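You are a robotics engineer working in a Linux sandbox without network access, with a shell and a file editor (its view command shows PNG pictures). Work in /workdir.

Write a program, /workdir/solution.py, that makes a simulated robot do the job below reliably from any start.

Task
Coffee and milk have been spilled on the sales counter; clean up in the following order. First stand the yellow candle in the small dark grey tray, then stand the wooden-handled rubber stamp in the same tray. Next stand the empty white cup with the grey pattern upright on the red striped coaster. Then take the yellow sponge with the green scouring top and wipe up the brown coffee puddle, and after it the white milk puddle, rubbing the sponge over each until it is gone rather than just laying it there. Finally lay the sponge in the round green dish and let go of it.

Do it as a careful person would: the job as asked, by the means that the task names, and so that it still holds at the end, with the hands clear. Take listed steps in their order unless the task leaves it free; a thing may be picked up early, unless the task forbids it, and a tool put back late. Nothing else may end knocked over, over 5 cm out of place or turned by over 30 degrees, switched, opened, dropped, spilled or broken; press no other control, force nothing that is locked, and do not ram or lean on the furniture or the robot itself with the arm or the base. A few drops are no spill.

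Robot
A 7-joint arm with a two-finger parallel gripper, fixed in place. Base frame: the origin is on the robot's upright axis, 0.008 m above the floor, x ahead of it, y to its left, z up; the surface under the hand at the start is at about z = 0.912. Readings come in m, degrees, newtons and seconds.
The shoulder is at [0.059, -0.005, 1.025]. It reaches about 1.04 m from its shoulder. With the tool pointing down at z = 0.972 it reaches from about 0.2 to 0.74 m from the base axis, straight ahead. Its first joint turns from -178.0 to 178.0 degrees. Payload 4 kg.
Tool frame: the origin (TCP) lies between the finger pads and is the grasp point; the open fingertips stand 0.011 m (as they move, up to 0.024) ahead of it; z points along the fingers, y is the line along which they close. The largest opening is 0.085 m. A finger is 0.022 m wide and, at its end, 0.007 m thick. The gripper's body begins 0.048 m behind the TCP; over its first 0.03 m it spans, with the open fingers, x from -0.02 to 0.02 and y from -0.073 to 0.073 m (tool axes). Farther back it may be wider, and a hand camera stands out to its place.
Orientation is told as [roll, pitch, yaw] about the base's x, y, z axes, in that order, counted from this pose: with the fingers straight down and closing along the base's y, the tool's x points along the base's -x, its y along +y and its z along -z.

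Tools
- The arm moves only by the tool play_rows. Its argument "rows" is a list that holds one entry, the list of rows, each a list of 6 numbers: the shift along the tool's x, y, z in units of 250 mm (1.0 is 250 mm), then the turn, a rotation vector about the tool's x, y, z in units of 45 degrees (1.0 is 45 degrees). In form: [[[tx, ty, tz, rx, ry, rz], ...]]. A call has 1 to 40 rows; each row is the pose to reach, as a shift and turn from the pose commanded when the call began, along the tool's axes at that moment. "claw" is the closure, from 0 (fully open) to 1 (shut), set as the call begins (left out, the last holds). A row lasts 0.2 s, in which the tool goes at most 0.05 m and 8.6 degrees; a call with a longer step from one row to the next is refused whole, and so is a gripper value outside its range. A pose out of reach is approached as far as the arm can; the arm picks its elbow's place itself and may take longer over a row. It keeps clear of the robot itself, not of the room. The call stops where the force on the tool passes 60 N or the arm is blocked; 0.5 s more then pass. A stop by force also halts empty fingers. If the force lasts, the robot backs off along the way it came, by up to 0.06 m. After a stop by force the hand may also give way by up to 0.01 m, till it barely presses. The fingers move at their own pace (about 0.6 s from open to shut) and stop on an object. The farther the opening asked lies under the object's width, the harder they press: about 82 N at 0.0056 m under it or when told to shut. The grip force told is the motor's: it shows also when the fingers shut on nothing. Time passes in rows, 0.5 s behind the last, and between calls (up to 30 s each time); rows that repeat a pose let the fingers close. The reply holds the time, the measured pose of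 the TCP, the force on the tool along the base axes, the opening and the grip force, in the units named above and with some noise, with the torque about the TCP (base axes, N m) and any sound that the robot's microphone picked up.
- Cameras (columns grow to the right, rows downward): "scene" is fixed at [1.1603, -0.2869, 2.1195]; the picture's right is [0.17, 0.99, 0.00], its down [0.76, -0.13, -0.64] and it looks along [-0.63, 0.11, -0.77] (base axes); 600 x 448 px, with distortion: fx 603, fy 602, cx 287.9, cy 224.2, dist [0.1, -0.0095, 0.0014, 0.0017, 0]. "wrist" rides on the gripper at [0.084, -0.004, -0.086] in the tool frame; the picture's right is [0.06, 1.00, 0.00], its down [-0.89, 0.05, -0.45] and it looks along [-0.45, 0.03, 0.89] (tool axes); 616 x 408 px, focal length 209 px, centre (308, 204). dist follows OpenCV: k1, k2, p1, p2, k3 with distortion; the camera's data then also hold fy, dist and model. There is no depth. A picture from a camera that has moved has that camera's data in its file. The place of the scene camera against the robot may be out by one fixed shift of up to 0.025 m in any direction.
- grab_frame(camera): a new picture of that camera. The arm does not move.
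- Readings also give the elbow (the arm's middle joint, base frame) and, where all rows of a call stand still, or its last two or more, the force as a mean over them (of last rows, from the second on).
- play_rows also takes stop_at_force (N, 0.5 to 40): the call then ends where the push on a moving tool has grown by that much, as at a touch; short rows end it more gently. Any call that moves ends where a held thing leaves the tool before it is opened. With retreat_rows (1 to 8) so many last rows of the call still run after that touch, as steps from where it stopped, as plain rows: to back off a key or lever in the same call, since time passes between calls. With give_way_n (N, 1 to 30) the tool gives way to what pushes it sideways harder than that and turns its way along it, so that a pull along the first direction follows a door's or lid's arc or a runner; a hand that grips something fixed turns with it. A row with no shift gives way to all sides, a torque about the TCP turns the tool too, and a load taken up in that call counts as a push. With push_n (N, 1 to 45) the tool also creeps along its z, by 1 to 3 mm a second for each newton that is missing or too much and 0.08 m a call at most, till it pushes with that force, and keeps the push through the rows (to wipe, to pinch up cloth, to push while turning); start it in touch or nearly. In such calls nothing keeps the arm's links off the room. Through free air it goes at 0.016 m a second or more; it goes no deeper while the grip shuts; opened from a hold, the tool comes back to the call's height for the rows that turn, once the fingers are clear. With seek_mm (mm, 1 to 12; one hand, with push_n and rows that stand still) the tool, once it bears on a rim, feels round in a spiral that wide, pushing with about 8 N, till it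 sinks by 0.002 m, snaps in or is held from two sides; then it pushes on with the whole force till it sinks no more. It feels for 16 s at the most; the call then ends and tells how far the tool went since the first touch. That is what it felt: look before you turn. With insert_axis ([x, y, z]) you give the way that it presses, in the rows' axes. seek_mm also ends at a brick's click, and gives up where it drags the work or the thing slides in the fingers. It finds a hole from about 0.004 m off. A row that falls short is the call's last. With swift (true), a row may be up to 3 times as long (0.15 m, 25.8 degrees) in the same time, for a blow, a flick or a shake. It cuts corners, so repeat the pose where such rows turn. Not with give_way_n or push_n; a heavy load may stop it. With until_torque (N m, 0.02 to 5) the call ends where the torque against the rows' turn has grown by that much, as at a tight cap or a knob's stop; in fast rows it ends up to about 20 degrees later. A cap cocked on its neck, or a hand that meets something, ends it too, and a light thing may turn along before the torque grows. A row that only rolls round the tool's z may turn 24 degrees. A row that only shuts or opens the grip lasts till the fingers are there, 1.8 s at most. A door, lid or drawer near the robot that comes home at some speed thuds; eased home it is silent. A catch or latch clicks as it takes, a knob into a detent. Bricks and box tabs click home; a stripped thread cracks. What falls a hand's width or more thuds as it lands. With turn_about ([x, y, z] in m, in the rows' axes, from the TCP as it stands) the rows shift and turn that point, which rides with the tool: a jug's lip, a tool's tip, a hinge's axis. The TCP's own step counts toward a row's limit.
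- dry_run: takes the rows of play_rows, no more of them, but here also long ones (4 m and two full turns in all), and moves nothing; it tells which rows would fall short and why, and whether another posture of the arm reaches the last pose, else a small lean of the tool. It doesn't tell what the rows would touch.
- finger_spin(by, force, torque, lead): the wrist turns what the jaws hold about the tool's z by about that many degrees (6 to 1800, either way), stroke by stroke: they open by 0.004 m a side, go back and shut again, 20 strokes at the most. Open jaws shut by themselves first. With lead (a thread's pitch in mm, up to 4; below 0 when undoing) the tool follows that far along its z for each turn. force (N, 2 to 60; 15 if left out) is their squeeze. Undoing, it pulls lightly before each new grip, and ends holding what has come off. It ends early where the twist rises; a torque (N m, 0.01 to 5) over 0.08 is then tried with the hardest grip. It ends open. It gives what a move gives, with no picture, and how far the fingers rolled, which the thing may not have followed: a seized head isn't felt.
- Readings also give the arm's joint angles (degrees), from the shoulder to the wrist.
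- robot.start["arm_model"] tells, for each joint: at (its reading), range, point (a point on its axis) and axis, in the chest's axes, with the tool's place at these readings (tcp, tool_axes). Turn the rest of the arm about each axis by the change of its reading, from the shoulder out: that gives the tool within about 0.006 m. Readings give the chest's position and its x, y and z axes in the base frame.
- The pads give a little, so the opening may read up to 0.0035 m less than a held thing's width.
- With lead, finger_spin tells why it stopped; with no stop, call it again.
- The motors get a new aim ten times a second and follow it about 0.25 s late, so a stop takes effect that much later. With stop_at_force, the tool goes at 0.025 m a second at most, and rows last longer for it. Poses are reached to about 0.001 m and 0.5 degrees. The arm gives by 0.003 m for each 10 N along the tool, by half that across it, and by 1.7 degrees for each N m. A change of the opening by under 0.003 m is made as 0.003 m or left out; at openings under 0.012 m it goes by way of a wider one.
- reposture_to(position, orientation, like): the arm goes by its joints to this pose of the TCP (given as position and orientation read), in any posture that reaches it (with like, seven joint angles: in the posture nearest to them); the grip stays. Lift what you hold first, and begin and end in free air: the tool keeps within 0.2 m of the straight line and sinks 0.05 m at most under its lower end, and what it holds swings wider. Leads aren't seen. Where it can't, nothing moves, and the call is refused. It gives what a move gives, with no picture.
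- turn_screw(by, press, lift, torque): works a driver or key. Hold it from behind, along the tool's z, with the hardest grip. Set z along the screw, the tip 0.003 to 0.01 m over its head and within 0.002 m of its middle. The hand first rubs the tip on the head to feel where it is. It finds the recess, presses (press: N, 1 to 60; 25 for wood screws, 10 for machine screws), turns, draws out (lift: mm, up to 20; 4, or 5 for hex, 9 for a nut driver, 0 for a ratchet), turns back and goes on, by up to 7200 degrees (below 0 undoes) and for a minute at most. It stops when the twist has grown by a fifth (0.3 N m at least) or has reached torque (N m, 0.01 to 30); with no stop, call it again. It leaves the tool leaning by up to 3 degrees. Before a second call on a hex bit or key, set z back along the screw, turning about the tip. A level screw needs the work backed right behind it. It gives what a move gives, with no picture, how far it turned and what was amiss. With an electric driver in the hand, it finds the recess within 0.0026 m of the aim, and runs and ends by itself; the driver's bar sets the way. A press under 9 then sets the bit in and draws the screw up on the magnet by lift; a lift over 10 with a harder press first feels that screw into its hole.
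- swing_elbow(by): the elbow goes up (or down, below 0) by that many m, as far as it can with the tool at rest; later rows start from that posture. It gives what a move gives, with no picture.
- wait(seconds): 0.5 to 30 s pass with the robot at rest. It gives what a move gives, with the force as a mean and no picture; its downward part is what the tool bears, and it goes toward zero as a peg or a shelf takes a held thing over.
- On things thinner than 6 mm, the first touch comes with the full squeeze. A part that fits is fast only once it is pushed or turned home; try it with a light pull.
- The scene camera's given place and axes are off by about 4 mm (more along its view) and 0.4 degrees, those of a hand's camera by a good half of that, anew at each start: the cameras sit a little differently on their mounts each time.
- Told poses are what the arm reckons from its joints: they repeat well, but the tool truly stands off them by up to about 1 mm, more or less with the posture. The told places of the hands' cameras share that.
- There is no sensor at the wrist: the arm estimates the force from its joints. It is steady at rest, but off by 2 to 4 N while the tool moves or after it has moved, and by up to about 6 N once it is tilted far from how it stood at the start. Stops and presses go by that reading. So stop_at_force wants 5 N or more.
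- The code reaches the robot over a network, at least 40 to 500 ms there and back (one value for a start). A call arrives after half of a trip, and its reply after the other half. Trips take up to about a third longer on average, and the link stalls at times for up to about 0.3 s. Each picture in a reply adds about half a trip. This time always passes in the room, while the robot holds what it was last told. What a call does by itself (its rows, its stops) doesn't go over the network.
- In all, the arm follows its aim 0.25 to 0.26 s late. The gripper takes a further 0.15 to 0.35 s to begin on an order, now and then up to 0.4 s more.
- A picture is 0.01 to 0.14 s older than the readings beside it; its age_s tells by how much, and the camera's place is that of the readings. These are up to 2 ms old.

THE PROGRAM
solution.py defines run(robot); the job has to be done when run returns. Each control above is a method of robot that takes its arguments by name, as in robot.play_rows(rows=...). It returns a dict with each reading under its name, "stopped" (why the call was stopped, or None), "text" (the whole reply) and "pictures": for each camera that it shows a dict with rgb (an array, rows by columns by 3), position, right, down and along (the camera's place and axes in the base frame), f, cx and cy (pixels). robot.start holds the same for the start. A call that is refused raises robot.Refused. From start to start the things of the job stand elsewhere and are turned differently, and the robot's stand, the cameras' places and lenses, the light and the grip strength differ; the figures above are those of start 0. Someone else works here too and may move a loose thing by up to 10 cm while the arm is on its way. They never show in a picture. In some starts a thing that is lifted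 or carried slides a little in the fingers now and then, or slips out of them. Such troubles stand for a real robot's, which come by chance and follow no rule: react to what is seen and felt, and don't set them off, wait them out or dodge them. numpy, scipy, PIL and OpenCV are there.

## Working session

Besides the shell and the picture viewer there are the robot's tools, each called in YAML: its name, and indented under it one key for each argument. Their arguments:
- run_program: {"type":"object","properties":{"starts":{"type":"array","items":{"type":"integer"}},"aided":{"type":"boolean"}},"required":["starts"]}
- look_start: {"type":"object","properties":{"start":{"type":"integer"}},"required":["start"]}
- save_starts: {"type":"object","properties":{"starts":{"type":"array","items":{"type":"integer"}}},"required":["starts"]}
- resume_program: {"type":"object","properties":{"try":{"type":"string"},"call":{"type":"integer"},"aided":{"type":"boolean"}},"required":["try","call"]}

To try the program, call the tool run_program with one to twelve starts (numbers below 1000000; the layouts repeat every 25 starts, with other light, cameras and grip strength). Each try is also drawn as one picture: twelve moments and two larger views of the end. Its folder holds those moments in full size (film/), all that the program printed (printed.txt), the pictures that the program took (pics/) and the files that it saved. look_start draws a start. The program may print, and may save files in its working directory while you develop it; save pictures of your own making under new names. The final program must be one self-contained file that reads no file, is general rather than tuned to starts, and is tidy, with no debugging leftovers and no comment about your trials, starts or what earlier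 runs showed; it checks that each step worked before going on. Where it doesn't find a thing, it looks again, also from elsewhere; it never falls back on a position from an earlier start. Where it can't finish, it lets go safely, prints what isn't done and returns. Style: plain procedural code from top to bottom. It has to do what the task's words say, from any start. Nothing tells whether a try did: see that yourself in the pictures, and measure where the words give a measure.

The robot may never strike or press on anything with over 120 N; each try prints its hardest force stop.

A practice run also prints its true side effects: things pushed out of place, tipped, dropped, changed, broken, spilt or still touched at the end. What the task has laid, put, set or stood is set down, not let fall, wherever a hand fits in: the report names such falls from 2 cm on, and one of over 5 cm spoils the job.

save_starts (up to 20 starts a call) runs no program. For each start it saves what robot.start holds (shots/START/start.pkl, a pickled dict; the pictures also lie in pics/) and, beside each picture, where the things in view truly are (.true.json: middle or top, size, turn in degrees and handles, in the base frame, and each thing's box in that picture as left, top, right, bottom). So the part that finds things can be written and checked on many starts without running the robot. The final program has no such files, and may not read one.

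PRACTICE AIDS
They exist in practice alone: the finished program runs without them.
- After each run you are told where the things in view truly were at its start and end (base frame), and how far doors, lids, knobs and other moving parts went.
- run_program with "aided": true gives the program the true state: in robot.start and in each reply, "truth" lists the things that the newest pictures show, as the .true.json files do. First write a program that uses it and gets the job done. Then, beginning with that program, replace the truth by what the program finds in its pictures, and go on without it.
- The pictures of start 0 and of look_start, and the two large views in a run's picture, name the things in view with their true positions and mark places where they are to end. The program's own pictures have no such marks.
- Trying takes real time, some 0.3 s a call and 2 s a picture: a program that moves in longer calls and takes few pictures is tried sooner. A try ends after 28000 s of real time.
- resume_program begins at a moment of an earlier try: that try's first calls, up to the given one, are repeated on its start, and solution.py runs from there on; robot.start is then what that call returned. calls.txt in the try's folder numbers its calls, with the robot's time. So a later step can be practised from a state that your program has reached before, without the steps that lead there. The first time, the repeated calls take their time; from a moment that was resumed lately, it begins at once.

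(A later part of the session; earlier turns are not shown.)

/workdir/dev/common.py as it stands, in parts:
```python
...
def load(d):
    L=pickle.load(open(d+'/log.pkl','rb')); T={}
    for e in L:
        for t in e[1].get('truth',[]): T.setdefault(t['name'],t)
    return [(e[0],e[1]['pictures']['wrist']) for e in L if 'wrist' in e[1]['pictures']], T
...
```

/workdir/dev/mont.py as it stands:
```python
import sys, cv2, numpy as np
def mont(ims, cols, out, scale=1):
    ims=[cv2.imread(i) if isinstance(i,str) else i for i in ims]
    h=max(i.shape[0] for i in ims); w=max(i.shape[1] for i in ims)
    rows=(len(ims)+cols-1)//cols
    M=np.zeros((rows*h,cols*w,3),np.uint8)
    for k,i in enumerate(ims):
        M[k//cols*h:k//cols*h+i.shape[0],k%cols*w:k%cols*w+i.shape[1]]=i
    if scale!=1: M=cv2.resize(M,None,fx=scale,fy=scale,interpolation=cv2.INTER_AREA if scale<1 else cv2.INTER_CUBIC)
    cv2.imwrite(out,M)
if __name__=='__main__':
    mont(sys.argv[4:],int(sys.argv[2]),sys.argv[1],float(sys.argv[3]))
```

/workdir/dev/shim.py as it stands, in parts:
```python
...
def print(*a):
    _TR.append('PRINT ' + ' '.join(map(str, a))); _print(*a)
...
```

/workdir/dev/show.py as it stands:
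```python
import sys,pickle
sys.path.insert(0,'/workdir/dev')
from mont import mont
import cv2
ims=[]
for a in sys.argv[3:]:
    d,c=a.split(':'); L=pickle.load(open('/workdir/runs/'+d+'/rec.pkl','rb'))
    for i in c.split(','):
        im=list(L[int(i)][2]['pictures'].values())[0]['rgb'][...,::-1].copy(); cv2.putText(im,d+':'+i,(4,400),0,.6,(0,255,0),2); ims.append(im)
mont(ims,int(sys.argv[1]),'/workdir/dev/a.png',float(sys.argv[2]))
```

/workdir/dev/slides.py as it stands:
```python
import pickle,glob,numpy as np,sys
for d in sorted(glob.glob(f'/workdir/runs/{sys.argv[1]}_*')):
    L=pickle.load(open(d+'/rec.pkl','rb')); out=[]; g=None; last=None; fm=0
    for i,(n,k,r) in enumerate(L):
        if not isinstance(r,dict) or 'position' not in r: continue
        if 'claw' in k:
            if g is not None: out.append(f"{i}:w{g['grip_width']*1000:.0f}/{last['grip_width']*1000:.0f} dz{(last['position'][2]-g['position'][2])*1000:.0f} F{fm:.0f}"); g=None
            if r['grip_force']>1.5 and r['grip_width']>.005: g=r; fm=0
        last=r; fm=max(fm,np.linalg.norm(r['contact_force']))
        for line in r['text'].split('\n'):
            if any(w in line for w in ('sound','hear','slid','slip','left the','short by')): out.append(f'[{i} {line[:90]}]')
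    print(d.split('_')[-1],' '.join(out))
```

run_program:
  starts: [7,8,9,10,11]
  aided: true

```text
start 7: the program ran to its end; ended at 616 s after 233 calls; force stops 0; side effects: none; picture: runs/018_start7/film.png
truly, at the start (base frame, m): beeswax candle middle [0.199, -0.389, 0.965], turned 89.0 degrees; jewellery tray middle [0.164, -0.631, 0.928], turned -142.0 degrees; rubber stamp middle [0.16, -0.462, 0.959], turned 165.0 degrees; white dye cup middle [0.648, -0.137, 0.958], turned 129.0 degrees; felted coaster middle [0.69, 0.224, 0.923], turned 37.0 degrees; sponge middle [0.461, -0.13, 0.937]; glazed dish middle [0.623, 0.031, 0.935], turned 139.0 degrees; cash register open key middle [0.508, -0.376, 1.044], slid to -0.0 (shut 0.0, open 0.006); cash register zero key middle [0.568, -0.283, 1.044], slid to -0.0 (shut 0.0, open 0.006); cash register cash key middle [0.466, -0.426, 1.044], slid to -0.0 (shut 0.0, open 0.006); cash register three key middle [0.572, -0.338, 1.044], slid to -0.0 (shut 0.0, open 0.006); cash register two key middle [0.597, -0.307, 1.044], slid to -0.0 (shut 0.0, open 0.006); cash register void key middle [0.546, -0.408, 1.044], slid to -0.0 (shut 0.0, open 0.006); cash register one key middle [0.623, -0.277, 1.044], slid to -0.0 (shut 0.0, open 0.006); cash register six key middle [0.601, -0.362, 1.044], slid to -0.0 (shut 0.0, open 0.006); cash register card key middle [0.505, -0.458, 1.044], slid to -0.0 (shut 0.0, open 0.006)
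truly, at the end (base frame, m): beeswax candle middle [0.199, -0.578, 0.975], turned 78.0 degrees; jewellery tray middle [0.164, -0.631, 0.928], turned -142.0 degrees; rubber stamp middle [0.116, -0.65, 0.969], turned 137.0 degrees; white dye cup middle [0.688, 0.227, 0.964], turned -127.0 degrees; felted coaster middle [0.69, 0.224, 0.923], turned 37.0 degrees; sponge middle [0.622, 0.031, 0.941]; glazed dish middle [0.623, 0.031, 0.935], turned 139.0 degrees; cash register zero key middle [0.568, -0.283, 1.044], slid to -0.0 (shut 0.0, open 0.006); cash register one key middle [0.623, -0.277, 1.044], slid to -0.0 (shut 0.0, open 0.006); cash register two key middle [0.597, -0.307, 1.044], slid to -0.0 (shut 0.0, open 0.006); cash register three key middle [0.572, -0.338, 1.044], slid to -0.0 (shut 0.0, open 0.006); cash register four key middle [0.652, -0.301, 1.044], slid to -0.0 (shut 0.0, open 0.006); cash register open key middle [0.508, -0.376, 1.044], slid to -0.0 (shut 0.0, open 0.006); cash register five key middle [0.626, -0.332, 1.044], slid to -0.0 (shut 0.0, open 0.006); cash register six key middle [0.601, -0.362, 1.044], slid to -0.0 (shut 0.0, open 0.006)
truly, parts that move: cash register open key slides from 0 (shut) to 6 (open) mm: -0 at the start, -0 to -0 on the way, -0 at the end; cash register zero key slides from 0 (shut) to 6 (open) mm: -0 at the start, -0 to -0 on the way, -0 at the end; cash register cash key slides from 0 (shut) to 6 (open) mm: -0 at the start, -0 to -0 on the way, -0 at the end; cash register three key slides from 0 (shut) to 6 (open) mm: -0 at the start, -0 to -0 on the way, -0 at the end; cash register two key slides from 0 (shut) to 6 (open) mm: -0 at the start, -0 to -0 on the way, -0 at the end; cash register void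 key slides from 0 (shut) to 6 (open) mm: -0 at the start, -0 to -0 on the way, -0 at the end; cash register one key slides from 0 (shut) to 6 (open) mm: -0 at the start, -0 to -0 on the way, -0 at the end; cash register six key slides from 0 (shut) to 6 (open) mm: -0 at the start, -0 to -0 on the way, -0 at the end
Done: look the counter over.
inject candle 18 28 [  0.224  -0.561   1.027 -84.9    20.1     0.3  ]
Trouble: the candle slipped out of the fingers.
Done: stand the candle in the tray.
inject stamp 16 21 [  0.099  -0.62    1.023 -99.      9.9     0.   ]
Trouble: the stamp slipped out of the fingers.
Done: stand the stamp in the tray.
inject cup 7 43 [  0.667  -0.117   1.002 -61.9    19.9    -0.1  ]
Trouble: the cup slipped out of the fingers.
Done: stand the cup on the coaster.
Done: find the coffee.
Done: find the milk.
inject sponge 6 10 [ 2.860e-01 -4.210e-01  9.730e-01 -2.023e+02  3.000e-01 -1.000e-01]
Trouble: the sponge slipped out of the fingers.
inject sponge 9 15 [  0.296  -0.358   0.971 -37.      9.9     0.3  ]
Trouble: the sponge slipped out of the fingers.
Done: wipe up the coffee.
Done: wipe up the milk.
Done: lay the sponge in the dish.

start 8: the program ran to its end; ended at 698 s after 207 calls; force stops 0; side effects: stamp tipped; counter sponge was laid on the spill, not wiped over it; beeswax candle was let fall 3 cm into its place; picture: runs/018_start8/film.png
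truly, at the start (base frame, m): beeswax candle middle [0.439, -0.263, 0.959], turned -97.0 degrees; jewellery tray middle [0.404, -0.444, 0.922], turned 86.0 degrees; rubber stamp middle [0.574, -0.302, 0.953], turned 41.0 degrees; white dye cup middle [0.593, 0.174, 0.952], turned 163.0 degrees; felted coaster middle [0.501, 0.47, 0.917], turned -110.0 degrees; sponge middle [0.42, 0.1, 0.93]; glazed dish middle [0.495, 0.29, 0.929], turned 164.0 degrees; cash register open key middle [0.622, -0.105, 1.037], slid to -0.0 (shut 0.0, open 0.006); cash register cash key middle [0.615, -0.169, 1.037], slid to -0.0 (shut 0.0, open 0.006); cash register zero key middle [0.621, 0.006, 1.037], slid to -0.0 (shut 0.0, open 0.006); cash register three key middle [0.654, -0.038, 1.037], slid to -0.0 (shut 0.0, open 0.006); cash register void key middle [0.672, -0.111, 1.037], slid to -0.0 (shut 0.0, open 0.006); cash register card key middle [0.664, -0.175, 1.037], slid to -0.0 (shut 0.0, open 0.006); cash register two key middle [0.659, 0.002, 1.037], slid to -0.0 (shut 0.0, open 0.006); cash register one key middle [0.663, 0.041, 1.037], slid to -0.0 (shut 0.0, open 0.006); cash register six key middle [0.692, -0.042, 1.037], slid to -0.0 (shut 0.0, open 0.006)
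truly, at the end (base frame, m): beeswax candle middle [0.385, -0.406, 0.964], turned -111.0 degrees; jewellery tray middle [0.402, -0.413, 0.922], turned 86.0 degrees; rubber stamp middle [0.428, -0.371, 0.941], turned -67.0 degrees; white dye cup middle [0.593, 0.174, 0.952], turned 163.0 degrees; felted coaster middle [0.501, 0.47, 0.917], turned -110.0 degrees; sponge middle [0.42, 0.1, 0.93]; glazed dish middle [0.495, 0.29, 0.929], turned 164.0 degrees; cash register cash key middle [0.615, -0.169, 1.037], slid to -0.0 (shut 0.0, open 0.006); cash register open key middle [0.622, -0.105, 1.037], slid to -0.0 (shut 0.0, open 0.006); cash register card key middle [0.664, -0.175, 1.037], slid to -0.0 (shut 0.0, open 0.006); cash register void key middle [0.672, -0.111, 1.037], slid to -0.0 (shut 0.0, open 0.006); cash register zero key middle [0.621, 0.006, 1.037], slid to -0.0 (shut 0.0, open 0.006); cash register three key middle [0.654, -0.038, 1.037], slid to -0.0 (shut 0.0, open 0.006)
truly, parts that move: cash register open key slides from 0 (shut) to 6 (open) mm: -0 at the start, -0 to -0 on the way, -0 at the end; cash register cash key slides from 0 (shut) to 6 (open) mm: -0 at the start, -0 to -0 on the way, -0 at the end; cash register zero key slides from 0 (shut) to 6 (open) mm: -0 at the start, -0 to -0 on the way, -0 at the end; cash register three key slides from 0 (shut) to 6 (open) mm: -0 at the start, -0 to -0 on the way, -0 at the end; cash register void key slides from 0 (shut) to 6 (open) mm: -0 at the start, -0 to -0 on the way, -0 at the end; cash register card key slides from 0 (shut) to 6 (open) mm: -0 at the start, -0 to -0 on the way, -0 at the end; cash register two key slides from 0 (shut) to 6 (open) mm: -0 at the start, -0 to -0 on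 the way, -0 at the end; cash register one key slides from 0 (shut) to 6 (open) mm: -0 at the start, -0 to -0 on the way, -0 at the end
Done: look the counter over.
inject candle 16 23 [  0.398  -0.431   1.02  -55.3     9.8    -0.1  ]
Trouble: the candle slipped out of the fingers.
Done: stand the candle in the tray.
inject stamp 13 35 [   0.507   -0.402    1.016 -104.8     -0.2     -0.2  ]
Trouble: the stamp slipped out of the fingers.
Trouble: the fingers missed the stamp.
Trouble: nothing bore the stamp.
Trouble while freeing the hand: nothing bore the stamp.
Trouble: the stamp does not stand well inside the tray.
Trouble: the hand met something on its way down to the stamp.
Not done: stand the stamp in the tray.
Not done: stand the cup on the coaster.
Not done: find the coffee.
Not done: find the milk.
Not done: wipe up the coffee.
Not done: wipe up the milk.
Not done: lay the sponge in the dish.

start 9: the program ran to its end; ended at 500 s after 171 calls; force stops 0; side effects: stamp tipped; stamp is still touched; counter sponge was laid on the spill, not wiped over it; picture: runs/018_start9/film.png
truly, at the start (base frame, m): beeswax candle middle [0.458, -0.195, 0.964], turned 60.0 degrees; jewellery tray middle [0.37, -0.403, 0.927], turned -91.0 degrees; rubber stamp middle [0.65, -0.228, 0.958], turned -51.0 degrees; white dye cup middle [0.544, 0.25, 0.957], turned 178.0 degrees; felted coaster middle [0.426, 0.551, 0.922], turned 120.0 degrees; sponge middle [0.349, 0.176, 0.936]; glazed dish middle [0.421, 0.376, 0.934], turned 165.0 degrees; cash register zero key middle [0.577, 0.094, 1.043], slid to -0.0 (shut 0.0, open 0.006); cash register two key middle [0.615, 0.092, 1.043], slid to -0.0 (shut 0.0, open 0.006); cash register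 one key middle [0.616, 0.132, 1.043], slid to -0.0 (shut 0.0, open 0.006); cash register open key middle [0.587, -0.017, 1.043], slid to -0.0 (shut 0.0, open 0.006); cash register three key middle [0.613, 0.052, 1.043], slid to -0.0 (shut 0.0, open 0.006); cash register cash key middle [0.584, -0.082, 1.043], slid to -0.0 (shut 0.0, open 0.006); cash register five key middle [0.653, 0.091, 1.043], slid to -0.0 (shut 0.0, open 0.006); cash register four key middle [0.654, 0.131, 1.043], slid to -0.0 (shut 0.0, open 0.006); cash register six key middle [0.651, 0.051, 1.043], slid to -0.0 (shut 0.0, open 0.006)
truly, at the end (base frame, m): beeswax candle middle [0.368, -0.449, 0.969], turned -2.0 degrees; jewellery tray middle [0.37, -0.403, 0.927], turned -91.0 degrees; rubber stamp middle [0.346, -0.174, 1.156], turned -120.0 degrees; white dye cup middle [0.544, 0.25, 0.957], turned 178.0 degrees; felted coaster middle [0.426, 0.551, 0.922], turned 120.0 degrees; sponge middle [0.349, 0.176, 0.936]; glazed dish middle [0.421, 0.376, 0.934], turned 165.0 degrees; cash register cash key middle [0.584, -0.082, 1.043], slid to -0.0 (shut 0.0, open 0.006); cash register open key middle [0.587, -0.017, 1.043], slid to -0.0 (shut 0.0, open 0.006); cash register card key middle [0.634, -0.083, 1.043], slid to -0.0 (shut 0.0, open 0.006); cash register void key middle [0.637, -0.018, 1.043], slid to -0.0 (shut 0.0, open 0.006); cash register three key middle [0.613, 0.052, 1.043], slid to -0.0 (shut 0.0, open 0.006); cash register zero key middle [0.577, 0.094, 1.043], slid to -0.0 (shut 0.0, open 0.006); cash register add key middle [0.686, -0.02, 1.043], slid to -0.0 (shut 0.0, open 0.006); cash register six key middle [0.651, 0.051, 1.043], slid to -0.0 (shut 0.0, open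 0.006); cash register two key middle [0.615, 0.092, 1.043], slid to -0.0 (shut 0.0, open 0.006)
truly, parts that move: cash register zero key slides from 0 (shut) to 6 (open) mm: -0 at the start, -0 to -0 on the way, -0 at the end; cash register two key slides from 0 (shut) to 6 (open) mm: -0 at the start, -0 to -0 on the way, -0 at the end; cash register one key slides from 0 (shut) to 6 (open) mm: -0 at the start, -0 to -0 on the way, -0 at the end; cash register open key slides from 0 (shut) to 6 (open) mm: -0 at the start, -0 to -0 on the way, -0 at the end; cash register three key slides from 0 (shut) to 6 (open) mm: -0 at the start, -0 to -0 on the way, -0 at the end; cash register cash key slides from 0 (shut) to 6 (open) mm: -0 at the start, -0 to -0 on the way, -0 at the end; cash register five key slides from 0 (shut) to 6 (open) mm: -0 at the start, -0 to -0 on the way, -0 at the end; cash register four key slides from 0 (shut) to 6 (open) mm: -0 at the start, -0 to -0 on the way, -0 at the end
Done: look the counter over.
inject candle 15 28 [  0.466  -0.31    1.005 -40.4     9.9    -0.2  ]
Trouble: the candle slipped out of the fingers.
Done: stand the candle in the tray.
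inject stamp 21 27 [  0.435  -0.359   1.022 -79.9    20.      0.1  ]
Trouble: the stamp slipped out of the fingers.
Trouble: the arm stopped: it fell short of its aim.
Trouble while freeing the hand: the arm stopped: it fell short of its aim.
Trouble: the arm stopped: it fell short of its aim.
Trouble while freeing the hand: the arm stopped: it fell short of its aim.
Trouble: the arm stopped: it fell short of its aim.
Trouble while freeing the hand: the arm stopped: it fell short of its aim.
Trouble: the arm stopped: it fell short of its aim.
Trouble while freeing the hand: the arm stopped: it fell short of its aim.
Not done: stand the stamp in the tray.
Not done: stand the cup on the coaster.
Not done: find the coffee.
Not done: find the milk.
Not done: wipe up the coffee.
Not done: wipe up the milk.
Not done: lay the sponge in the dish.

start 10: the program ran to its end; ended at 399 s after 237 calls; force stops 0; side effects: sale candle tipped; counter sponge was laid on the spill, not wiped over it; beeswax candle was let fall 4 cm into its place; picture: runs/018_start10/film.png
truly, at the start (base frame, m): beeswax candle middle [0.318, -0.391, 0.961], turned 167.0 degrees; jewellery tray middle [0.45, -0.443, 0.923], turned -103.0 degrees; rubber stamp middle [0.541, -0.23, 0.955], turned -37.0 degrees; white dye cup middle [0.526, 0.242, 0.953], turned -169.0 degrees; felted coaster middle [0.403, 0.528, 0.919], turned -6.0 degrees; sponge middle [0.37, 0.147, 0.932]; glazed dish middle [0.398, 0.362, 0.931], turned 168.0 degrees; cash register open key middle [0.57, -0.039, 1.039], slid to -0.0 (shut 0.0, open 0.006); cash register zero key middle [0.558, 0.071, 1.039], slid to -0.0 (shut 0.0, open 0.006); cash register cash key middle [0.568,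 -0.104, 1.039], slid to -0.0 (shut 0.0, open 0.006); cash register three key middle [0.595, 0.03, 1.039], slid to -0.0 (shut 0.0, open 0.006); cash register two key middle [0.596, 0.07, 1.039], slid to -0.0 (shut 0.0, open 0.006); cash register void key middle [0.619, -0.041, 1.039], slid to -0.0 (shut 0.0, open 0.006); cash register one key middle [0.597, 0.11, 1.039], slid to -0.0 (shut 0.0, open 0.006); cash register six key middle [0.633, 0.029, 1.039], slid to -0.0 (shut 0.0, open 0.006); cash register card key middle [0.618, -0.105, 1.039], slid to -0.0 (shut 0.0, open 0.006)
truly, at the end (base frame, m): beeswax candle middle [0.452, -0.52, 0.954], turned -125.0 degrees; jewellery tray middle [0.45, -0.443, 0.923], turned -103.0 degrees; rubber stamp middle [0.541, -0.23, 0.955], turned -37.0 degrees; white dye cup middle [0.526, 0.242, 0.953], turned -169.0 degrees; felted coaster middle [0.403, 0.528, 0.919], turned -6.0 degrees; sponge middle [0.37, 0.147, 0.932]; glazed dish middle [0.398, 0.362, 0.931], turned 168.0 degrees; cash register cash key middle [0.568, -0.104, 1.039], slid to -0.0 (shut 0.0, open 0.006); cash register open key middle [0.57, -0.039, 1.039], slid to -0.0 (shut 0.0, open 0.006); cash register card key middle [0.618, -0.105, 1.039], slid to -0.0 (shut 0.0, open 0.006); cash register void key middle [0.619, -0.041, 1.039], slid to -0.0 (shut 0.0, open 0.006)
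truly, parts that move: cash register open key slides from 0 (shut) to 6 (open) mm: -0 at the start, -0 to -0 on the way, -0 at the end; cash register zero key slides from 0 (shut) to 6 (open) mm: -0 at the start, -0 to -0 on the way, -0 at the end; cash register cash key slides from 0 (shut) to 6 (open) mm: -0 at the start, -0 to -0 on the way, -0 at the end; cash register three key slides from 0 (shut) to 6 (open) mm: -0 at the start, -0 to -0 on the way, -0 at the end; cash register two key slides from 0 (shut) to 6 (open) mm: -0 at the start, -0 to -0 on the way, -0 at the end; cash register void key slides from 0 (shut) to 6 (open) mm: -0 at the start, -0 to -0 on the way, -0 at the end; cash register one key slides from 0 (shut) to 6 (open) mm: -0 at the start, -0 to -0 on the way, -0 at the end; cash register six key slides from 0 (shut) to 6 (open) mm: -0 at the start, -0 to -0 on the way, -0 at the end
Done: look the counter over.
inject candle 9 14 [  0.403  -0.452   1.022 -52.7    20.1     0.2  ]
Trouble: the candle slipped out of the fingers.
Trouble: the candle was not found.
Trouble: the candle was not found.
Trouble: the candle was not found.
Trouble: the candle was not found.
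Not done: stand the candle in the tray.
Not done: stand the stamp in the tray.
Not done: stand the cup on the coaster.
Not done: find the coffee.
Not done: find the milk.
Not done: wipe up the coffee.
Not done: wipe up the milk.
Not done: lay the sponge in the dish.

start 11: the program ran to its end; ended at 613 s after 243 calls; force stops 0; side effects: dye cup tipped; counter sponge was laid on the spill, not wiped over it; picture: runs/018_start11/film.png
truly, at the start (base frame, m): beeswax candle middle [0.289, -0.42, 0.962], turned 36.0 degrees; jewellery tray middle [0.415, -0.512, 0.925], turned -86.0 degrees; rubber stamp middle [0.412, -0.332, 0.956], turned 28.0 degrees; white dye cup middle [0.532, 0.166, 0.955], turned 169.0 degrees; felted coaster middle [0.432, 0.48, 0.92], turned -88.0 degrees; sponge middle [0.36, 0.113, 0.933]; glazed dish middle [0.431, 0.291, 0.932], turned -178.0 degrees; cash register cash key middle [0.55, -0.173, 1.041], slid to -0.0 (shut 0.0, open 0.006); cash register open key middle [0.558, -0.108, 1.041], slid to -0.0 (shut 0.0, open 0.006); cash register card key middle [0.6, -0.179, 1.041], slid to -0.0 (shut 0.0, open 0.006)
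truly, at the end (base frame, m): beeswax candle middle [0.393, -0.527, 0.973], turned 15.0 degrees; jewellery tray middle [0.414, -0.513, 0.925], turned -86.0 degrees; rubber stamp middle [0.407, -0.47, 0.961], turned -51.0 degrees; white dye cup middle [0.578, 0.332, 0.951], turned 173.0 degrees; felted coaster middle [0.432, 0.48, 0.92], turned -88.0 degrees; sponge middle [0.36, 0.113, 0.933]; glazed dish middle [0.417, 0.285, 0.932], turned 176.0 degrees; cash register zero key middle [0.558, 0.003, 1.041], slid to -0.0 (shut 0.0, open 0.006); cash register one key middle [0.601, 0.038, 1.041], slid to -0.0 (shut 0.0, open 0.006); cash register two key middle [0.596, -0.002, 1.041], slid to -0.0 (shut 0.0, open 0.006); cash register four key middle [0.638, 0.033, 1.041], slid to -0.0 (shut 0.0, open 0.006); cash register three key middle [0.591, -0.042, 1.041], slid to -0.0 (shut 0.0, open 0.006); cash register five key middle [0.633, -0.007, 1.041], slid to -0.0 (shut 0.0, open 0.006); cash register seven key middle [0.676, 0.028, 1.041], slid to -0.0 (shut 0.0, open 0.006); cash register open key middle [0.558, -0.108, 1.041], slid to -0.0 (shut 0.0, open 0.006); cash register six key middle [0.628, -0.046, 1.041], slid to -0.0 (shut 0.0, open 0.006)
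truly, parts that move: cash register cash key slides from 0 (shut) to 6 (open) mm: -0 at the start, -0 to -0 on the way, -0 at the end; cash register open key slides from 0 (shut) to 6 (open) mm: -0 at the start, -0 to -0 on the way, -0 at the end; cash register card key slides from 0 (shut) to 6 (open) mm: -0 at the start, -0 to -0 on the way, -0 at the end; cash register void key slides from 0 (shut) to 6 (open) mm: -0 at the start, -0 to -0 on the way, -0 at the end; cash register add key slides from 0 (shut) to 6 (open) mm: -0 at the start, -0 to -0 on the way, -0 at the end; cash register three key slides from 0 (shut) to 6 (open) mm: -0 at the start, -0 to -0 on the way, -0 at the end; cash register zero key slides from 0 (shut) to 6 (open) mm: -0 at the start, -0 to -0 on the way, -0 at the end; cash register six key slides from 0 (shut) to 6 (open) mm: -0 at the start, -0 to -0 on the way, -0 at the end
Done: look the counter over.
inject candle 9 16 [  0.352  -0.503   1.023 -57.4    20.1    -0.2  ]
Trouble: the candle slipped out of the fingers.
Done: stand the candle in the tray.
inject stamp 11 17 [  0.41   -0.425   1.019 -98.2     9.8    -0.3  ]
Trouble: the stamp slipped out of the fingers.
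Done: stand the stamp in the tray.
inject cup 13 34 [ 0.545  0.298  1.028 79.1    9.9    0.1  ]
Trouble: the cup slipped out of the fingers.
Trouble: the hand met something on its way down to the cup.
Trouble: the hand met something on its way down to the cup.
Trouble: the hand met something on its way down to the cup.
Trouble: the hand met something on its way down to the cup.
Not done: stand the cup on the coaster.
Not done: find the coffee.
Not done: find the milk.
Not done: wipe up the coffee.
Not done: wipe up the milk.
Not done: lay the sponge in the dish.
```

```bash
cd /workdir && f(){ sed -n "/inject $2/,\$p" runs/018_start$1/trace.txt | grep -v -E "play \{\}|plan_release" | sed 's/ grab {camera=wrist}/g/; s/ scale=1.000//; s/stopped in row \([0-9]*\).*/STOP\1/; s/ t[0-9.]* / /; s/{shape=[a-z ]* xy=//; s/^ *//' | head -$3 | tr '\n' ';'; echo; echo; }; f 8 stamp 50; f 9 stamp 34; f 10 candle 14; f 11 cup 24; python3 dev/slides.py 018 | grep start9 | cut -c1-900
```

```text
PRINT inject stamp 13 35 [   0.507   -0.402    1.016 -104.8     -0.2     -0.2  ];64 play {claw=0.000} [0.501,-0.433,1.017] [0,0,83] F[-0.5,1.1,0.2] w0.0849 g0.0  ;PRINT Trouble: the stamp slipped out of the fingers.;65 play {claw=0.001} [0.501,-0.432,1.017] [0,0,83] F[-0.4,1.0,0.1] w0.0849 g0.1  ;68g;find tray -> [0.406, -0.444] yaw=85.500 score=0.591};70g;find candle -> [0.403, -0.439] yaw=0.000 score=0.600};72g;find stamp -> [0.536, -0.469] yaw=163.000 score=0.171};74g;find stamp -> [0.542, -0.435] yaw=166.000 score=0.152};76g;find stamp -> [0.541, -0.435] yaw=164.000 score=0.150};find lying stamp -> [0.532, -0.449] yaw=340.000 score=0.437};find propped stamp -> [0.531, -0.448] yaw=341.500 score=0.421};78g;80g;find lying stamp -> [0.531, -0.448] yaw=341.500 score=0.378};find propped stamp ->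 [0.531, -0.448] yaw=340.000 score=0.359};plan_righting stamp -> {cost=95.400 pose=[0.545, -0.452, 0.943, -18.5, 30.0, 0.0] then=[0.399, -0.27, 0.943, -20.0, 30.0, 0.0]};81 play {claw=0.341} [0.48,-0.411,1.068] [0,21,136] F[-1.6,0.0,1.0] w0.0561 g0.1  ;83 play {stop_at_force=9} [0.546,-0.452,0.943] [0,30,161] F[-1.6,0.2,1.3] w0.0561 g0.0  ;84 play {claw=0.788} [0.546,-0.452,0.943] [0,30,161] F[-1.4,1.0,1.9] w0.0313 g19.7  ;87 play {stop_at_force=6} [0.399,-0.27,0.943] [0,30,160] F[-1.5,-0.3,1.3] w0.0313 g19.8 STOP14;88 play {stop_at_force=6} [0.399,-0.27,0.943] [0,30,160] F[-1.6,0.3,0.3] w0.0313 g19.5 STOP4;89 play {claw=0.341} [0.399,-0.27,0.943] [0,30,160] F[-1.5,0.2,0.0] w0.0555 g0.2  ;92g;find stamp -> [0.393, -0.266] yaw=154.000 score=0.203};94g;find stamp -> [0.385, -0.24] yaw=-3.000 score=0.140};96g;find stamp -> [0.39, -0.276] yaw=170.000 score=0.152};find lying stamp -> [0.384, -0.265] yaw=340.000 score=0.378};find propped stamp -> [0.387, -0.263] yaw=340.000 score=0.334};98g;100g;find lying stamp -> [0.384, -0.266] yaw=340.000 score=0.427};find propped stamp -> [0.387, -0.265] yaw=340.000 score=0.348};plan_righting stamp -> {cost=0.611 pose=[0.409, -0.275, 0.943, -20.0, -20.0, 0.0] then=[0.385, -0.265, 0.974, -84.193, 70.0, 0.0]};101 play {claw=0.341} [0.316,-0.216,1.077] [0,10,140] F[-0.3,-0.2,1.3] w0.0555 g0.0  ;103 play {stop_at_force=9} [0.41,-0.276,0.943] [0,-20,160] F[-1.5,-0.5,1.6] w0.0555 g0.1  ;104 play {claw=0.788} [0.409,-0.276,0.943] [0,-20,160] F[-1.1,0.3,1.6] w0.0177 g0.2  ;105 play {claw=0.341} [0.409,-0.276,0.943] [0,-20,160] F[-1.1,0.4,1.6] w0.0555 g0.1  ;PRINT Trouble: the fingers missed the stamp.;107 play {claw=0.347} [0.41,-0.275,1.003] [0,-20,160] F[-0.2,1.0,0.4] w0.0555 g0.1  ;110g;find tray -> [0.406, -0.444] yaw=85.500 score=0.581};112g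;find candle -> [0.403, -0.439] yaw=0.000 score=0.600};

PRINT inject stamp 21 27 [  0.435  -0.359   1.022 -79.9    20.      0.1  ];82 play {claw=0.000} [0.398,-0.36,1.022] [0,20,100] F[1.0,0.3,-1.9] w0.0853 g0.1  ;PRINT Trouble: the stamp slipped out of the fingers.;83 play {claw=0.000} [0.398,-0.36,1.022] [0,20,100] F[1.0,0.3,-1.8] w0.0853 g0.0  ;86g;find stamp -> [0.492, -0.332] yaw=13.000 score=0.165};88g;find stamp -> [0.498, -0.329] yaw=4.000 score=0.135};90g;find stamp -> [0.355, -0.507] yaw=94.000 score=0.184};find lying stamp -> [0.411, -0.3] yaw=174.500 score=0.127};find propped stamp -> [0.41, -0.308] yaw=166.000 score=0.109};92g;94g;96g;98g;100g;102g;104g;106g;108g;110g;112g;find stamp -> [0.736, 0.515] yaw=101.500 score=0.135};find lying stamp -> [0.497, -0.338] yaw=10.000 score=0.201};114g;find stamp -> [0.498, -0.33] yaw=-1.500 score=0.234};116g;find stamp -> [0.5, -0.33] yaw=-3.000 score=0.163};118g;find stamp -> [0.37, -0.504] yaw=157.000 score=0.201};find lying stamp -> [0.492, -0.343] yaw=10.000 score=0.238};find propped stamp -> [0.492, -0.338] yaw=7.000 score=0.260};120g;

PRINT inject candle 9 14 [  0.403  -0.452   1.022 -52.7    20.1     0.2  ];41 play {claw=0.000} [0.427,-0.477,1.023] [0,20,128] F[-0.7,-0.5,1.6] w0.0851 g0.0  ;PRINT Trouble: the candle slipped out of the fingers.;42 play {claw=0.000} [0.427,-0.477,1.023] [0,20,128] F[-0.7,-0.4,1.6] w0.0851 g0.0  ;45g;find candle -> [0.426, -0.495] yaw=0.000 score=0.326};47g;find candle -> [0.428, -0.496] yaw=0.000 score=0.204};49g;find candle -> [0.465, -0.507] yaw=0.000 score=0.190};find lying candle -> [0.453, -0.521] yaw=145.500 score=0.222};51g;53g;find lying candle -> [0.475, -0.535] yaw=144.500 score=0.216};

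PRINT inject cup 13 34 [ 0.545  0.298  1.028 79.1    9.9    0.1  ];157 play {claw=0.000} [0.546,0.336,1.029] [0,10,-101] F[-1.2,0.0,-0.4] w0.0851 g0.1  ;PRINT Trouble: the cup slipped out of the fingers.;158 play {claw=0.000} [0.546,0.335,1.029] [0,10,-101] F[-1.2,0.0,-0.4] w0.0851 g0.0  ;161g;find coaster -> [0.432, 0.478] yaw=1.500 score=0.594};163g;find dish -> [0.414, 0.284] yaw=0.000 score=0.540};165g;find dish -> [0.416, 0.284] yaw=0.000 score=0.539};167g;find cup -> [0.566, 0.324] yaw=0.000 score=0.260};169g;find cup -> [0.727, 0.262] yaw=0.000 score=0.210};171g;find cup -> [0.732, 0.249] yaw=0.000 score=0.213};find lying cup -> [0.582, 0.333] yaw=260.000 score=0.354};173g;175g;find lying cup -> [0.579, 0.333] yaw=260.000 score=0.424};plan_righting cup -> {cost=53.167 pose=[0.576, 0.32, 0.956, -100.0, -20.0, 0.0] then=[0.565, 0.19, 0.976, -24.382, 70.0, 0.0]};176 play {claw=0.000} [0.547,0.328,1.072] [0,21,-146] F[-0.3,0.6,-0.9] w0.0851 g0.1  ;178 play {stop_at_force=9} [0.578,0.319,0.97] [-1,-20,80] F[-0.5,1.3,1.6] w0.0855 g0.5 STOP18;PRINT Trouble: the hand met something on its way down to the cup.;

start9 44:w56/56 dz17 F2 63:w56/56 dz5 F3 82:w31/31 dz39 F3 147:w31/31 dz-0 F2 [163 out of reach, approached as far as the arm can: row 36 (row 36: joint 4 at its end (1 is a] [164 out of reach, approached as far as the arm can: row 1 (row 1: joint 4 at its end (1 is at ] [165 out of reach, approached as far as the arm can: row 1 (row 1: joint 4 at its end (1 is at ] [166 out of reach, approached as far as the arm can: row 1 (row 1: joint 4 at its end (1 is at ] [167 out of reach, approached as far as the arm can: row 1 (row 1: joint 4 at its end (1 is at ] [168 out of reach, approached as far as the arm can: row 1 (row 1: joint 4 at its end (1 is at ] [169 out of reach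, approached as far as the arm can: row 1 (row 1: joint 4 at its end (1 is at ] [170 out of reach, approached as far as the arm can: row 1 (row 1: joint 4 at its end (1 is at ]
```

```bash
cd /workdir && python3 dev/show.py 4 0.65 018_start8:78,100 018_start9:86,120 018_start10:45,51 018_start11:173,175; f(){ sed -n "/^$2 /,\$p" runs/018_start$1/trace.txt | grep -v -E "play \{\}|plan_release|grab|find (tray|candle|stamp|prop)" | sed 's/ scale=1.000//; s/stopped in row \([0-9]*\).*/STOP\1/; s/ t[0-9.]* / /; s/{shape=[a-z ]* xy=//; s/^ *//; s/play //' | head -$3 | tr '\n' ';'; echo; echo; }; f 8 113 32; f 9 122 16; python3 - <<'E'
import pickle
for s,cs in ((8,range(100,200)),(9,range(120,165))):
    L=pickle.load(open(f'/workdir/runs/018_start{s}/rec.pkl','rb')); last=None
    for c in cs:
        for t in L[c][2].get('truth',[]):
            if t['name']=='rubber stamp' and (t['centre'],t['tilt'])!=last: last=t['centre'],t['tilt']; print(s,c,last,t.get('handles'))
print(L[163][2]['text'][:330])
E
```

```text
find lying stamp -> [0.45, -0.292] yaw=84.500 score=0.163};find lying stamp -> [0.478, -0.293] yaw=340.000 score=0.390};plan_righting stamp -> {cost=2.673 pose=[0.503, -0.302, 0.943, -20.0, -20.0, 0.0] then=[0.5, -0.285, 0.974, -2.932, 70.0, 0.0]};123 {claw=0.341} [0.402,-0.274,1.074] [0,13,142] F[-0.8,0.1,0.4] w0.0555 g0.0  ;125 {stop_at_force=9} [0.503,-0.303,0.942] [0,-20,160] F[0.1,0.3,0.8] w0.0555 g0.0  ;126 {claw=0.788} [0.503,-0.303,0.943] [0,-20,160] F[-0.1,0.4,1.4] w0.0313 g19.8  ;128 {stop_at_force=6} [0.5,-0.285,0.982] [1,70,178] F[-2.5,0.8,2.6] w0.0313 g19.7 STOP18;129 {stop_at_force=6} [0.5,-0.285,0.982] [1,70,178] F[-2.2,0.6,3.0] w0.0313 g20.0 STOP4;130 {claw=0.341} [0.5,-0.285,0.982] [0,70,177] F[-2.3,0.1,2.1] w0.0555 g0.1  ;133 repo {} [0.404,-0.223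,1.138] [0,25,147] F[-1.6,1.2,1.0] w0.0561 g0.1  ;plan_grasp stamp tray -> {cost=8.636 pose=[0.514, -0.287, 0.978, -92.33, 0.0, 0.0]};135 {claw=0.341} [0.404,-0.223,1.138] [0,25,147] F[-1.6,1.1,1.1] w0.0561 g0.1  ;refine stamp -> [0.513, -0.287] yaw=87.500 score=0.316};138 {stop_at_force=9} [0.514,-0.288,0.977] [0,0,88] F[0.0,0.7,1.8] w0.0555 g0.0  ;139 {claw=0.788} [0.514,-0.288,0.977] [0,0,88] F[0.0,0.7,2.2] w0.0313 g20.4  ;misfit tray -> 0.000;143 {stop_at_force=6} [0.401,-0.491,0.983] [0,0,95] F[0.6,-0.9,0.6] w0.0307 g20.1 STOP24;144 {stop_at_force=6} [0.402,-0.49,0.962] [0,0,95] F[-1.6,0.2,2.0] w0.0313 g19.6  ;PRINT Trouble: nothing bore the stamp.;147 {stop_at_force=6} [0.514,-0.288,0.956] [0,0,88] F[0.4,0.6,1.7] w0.0313 g20.0  ;PRINT Trouble while freeing the hand: nothing bore the stamp.;misfit tray -> 0.001;misfit tray -> 0.000;157 {stop_at_force=6} [0.407,-0.367,0.993] [0,0,88] F[-1.2,0.6,1.8] w0.0313 g19.8 STOP18;158 {stop_at_force=6} [0.407,-0.367,0.993] [0,0,88] F[-1.0,0.0,2.0] w0.0313 g19.7 STOP4;159 {claw=0.341} [0.407,-0.367,0.993] [0,0,88] F[-0.9,-0.6,1.4] w0.0564 g0.1  ;find lying stamp -> [0.428, -0.409] yaw=54.500 score=0.225};find lying stamp -> [0.371, -0.433] yaw=116.000 score=0.230};PRINT Trouble: the stamp does not stand well inside the tray.;173 {claw=0.336} [0.33,-0.324,1.137] [0,25,130] F[0.0,1.0,0.6] w0.0564 g0.0  ;find lying stamp -> [0.428, -0.408] yaw=57.000 score=0.183};find lying stamp -> [0.426, -0.408] yaw=54.000 score=0.259};

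find lying stamp -> [0.491, -0.34] yaw=11.500 score=0.316};find lying stamp -> [0.492, -0.339] yaw=11.500 score=0.263};find lying stamp -> [0.491, -0.339] yaw=10.000 score=0.313};plan_righting stamp -> {cost=11.541 pose=[0.513, -0.336, 0.949, -170.0, -10.0, 0.0] then=[0.476, -0.257, 0.949, 20.0, -10.0, 0.0]};139 {claw=0.341} [0.429,-0.307,1.078] [0,14,140] F[0.8,-0.4,0.5] w0.0565 g0.0  ;141 {stop_at_force=9} [0.512,-0.336,0.949] [0,-10,10] F[-0.2,1.2,0.6] w0.0565 g0.0  ;142 {claw=0.788} [0.512,-0.336,0.949] [0,-10,10] F[0.0,1.2,1.5] w0.0313 g52.8  ;145 {stop_at_force=6} [0.477,-0.257,0.949] [0,-10,-160] F[0.9,1.6,-0.9] w0.0313 g52.5 STOP15;146 {stop_at_force=6} [0.477,-0.257,0.949] [0,-10,-160] F[1.1,1.5,-0.8] w0.0313 g52.8 STOP4;147 {claw=0.341} [0.476,-0.256,0.949] [0,-10,-160] F[1.4,1.6,-0.9] w0.0565 g0.1  ;find lying stamp -> [0.502, -0.252] yaw=198.500 score=0.306};find lying stamp -> [0.502, -0.252] yaw=197.000 score=0.356};plan_righting stamp -> {cost=1.101 pose=[0.475, -0.259, 0.949, -163.0, -20.0, 0.0] then=[0.495, -0.25, 0.98, 0.113, 70.0, 0.0]};159 {claw=0.341} [0.47,-0.219,1.079] [0,14,152] F[1.5,1.1,-0.1] w0.0565 g0.0  ;161 {stop_at_force=9} [0.476,-0.26,0.949] [0,-20,17] F[2.2,-0.1,-0.5] w0.0565 g0.1  ;162 {claw=0.788} [0.475,-0.259,0.949] [0,-20,17] F[2.4,-0.4,1.0] w0.0313 g52.9  ;

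8 100 ([0.383, -0.265, 0.929], 89) [[0.403, -0.273, 0.93]]
8 103 ([0.477, -0.293, 0.929], 89) [[0.498, -0.3, 0.93]]
8 126 ([0.476, -0.294, 0.929], 89) [[0.497, -0.302, 0.93]]
8 127 ([0.513, -0.288, 0.976], 1) [[0.512, -0.288, 0.998]]
8 128 ([0.513, -0.288, 0.953], 1) [[0.513, -0.288, 0.975]]
8 129 ([0.513, -0.288, 0.953], 0) [[0.513, -0.288, 0.975]]
8 139 ([0.514, -0.288, 0.953], 0) [[0.514, -0.288, 0.975]]
8 140 ([0.403, -0.491, 1.074], 0) [[0.403, -0.491, 1.096]]
8 141 ([0.403, -0.492, 1.074], 0) [[0.403, -0.492, 1.095]]
8 142 ([0.4, -0.476, 0.997], 49) [[0.401, -0.492, 1.011]]
8 143 ([0.4, -0.476, 0.967], 53) [[0.401, -0.493, 0.981]]
8 144 ([0.4, -0.471, 0.956], 80) [[0.401, -0.492, 0.959]]
8 145 ([0.519, -0.338, 0.999], 80) [[0.518, -0.359, 1.003]]
8 146 ([0.515, -0.269, 0.99], 80) [[0.513, -0.29, 0.994]]
8 147 ([0.515, -0.269, 0.95], 82) [[0.514, -0.29, 0.953]]
8 148 ([0.398, -0.473, 1.091], 82) [[0.399, -0.495, 1.094]]
8 149 ([0.4, -0.47, 1.091], 82) [[0.401, -0.492, 1.095]]
8 151 ([0.499, -0.357, 0.991], 81) [[0.507, -0.377, 0.994]]
8 152 ([0.499, -0.357, 0.99], 81) [[0.507, -0.377, 0.994]]
8 153 ([0.318, -0.539, 1.01], 81) [[0.338, -0.548, 1.014]]
8 154 ([0.319, -0.539, 1.01], 81) [[0.338, -0.548, 1.014]]
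8 155 ([0.407, -0.347, 1.008], 80) [[0.406, -0.369, 1.012]]
8 157 ([0.408, -0.347, 0.987], 80) [[0.407, -0.369, 0.991]]
8 158 ([0.408, -0.348, 0.986], 79) [[0.407, -0.369, 0.99]]
8 159 ([0.428, -0.371, 0.941], 108) [[0.436, -0.39, 0.935]]
9 120 ([0.489, -0.337, 0.935], 89) [[0.51, -0.333, 0.935]]
9 142 ([0.489, -0.339, 0.935], 89) [[0.51, -0.336, 0.935]]
9 143 ([0.469, -0.266, 0.952], 89) [[0.448, -0.259, 0.953]]
9 144 ([0.498, -0.249, 0.952], 89) [[0.477, -0.256, 0.952]]
9 145 ([0.498, -0.249, 0.935], 89) [[0.478, -0.256, 0.935]]
9 146 ([0.499, -0.249, 0.935], 89) [[0.478, -0.256, 0.935]]
9 147 ([0.498, -0.249, 0.935], 89) [[0.478, -0.256, 0.935]]
9 162 ([0.5, -0.251, 0.935], 89) [[0.479, -0.258, 0.935]]
9 163 ([0.444, -0.228, 0.983], 9) [[0.447, -0.228, 1.005]]
9 164 ([0.441, -0.228, 0.983], 9) [[0.445, -0.228, 1.005]]
time_s: 487.0
position: [0.4347, -0.225, 1.0112]
orientation: [0.2, 60.6, 163.7]
contact_force: [0.6, -0.4, -1.2]
ft_torque: [0.2, 0.28, 0.05]
grip_width: 0.0313
grip_force: 52.6
joint angles: [-114.3, 39.2, -92.2, 145.2, 150.3, 30.6, -116.8]
elbow: [-0.058, -0.2329, 1.3549]
out of reach, approached as far as the arm can: row 36
```

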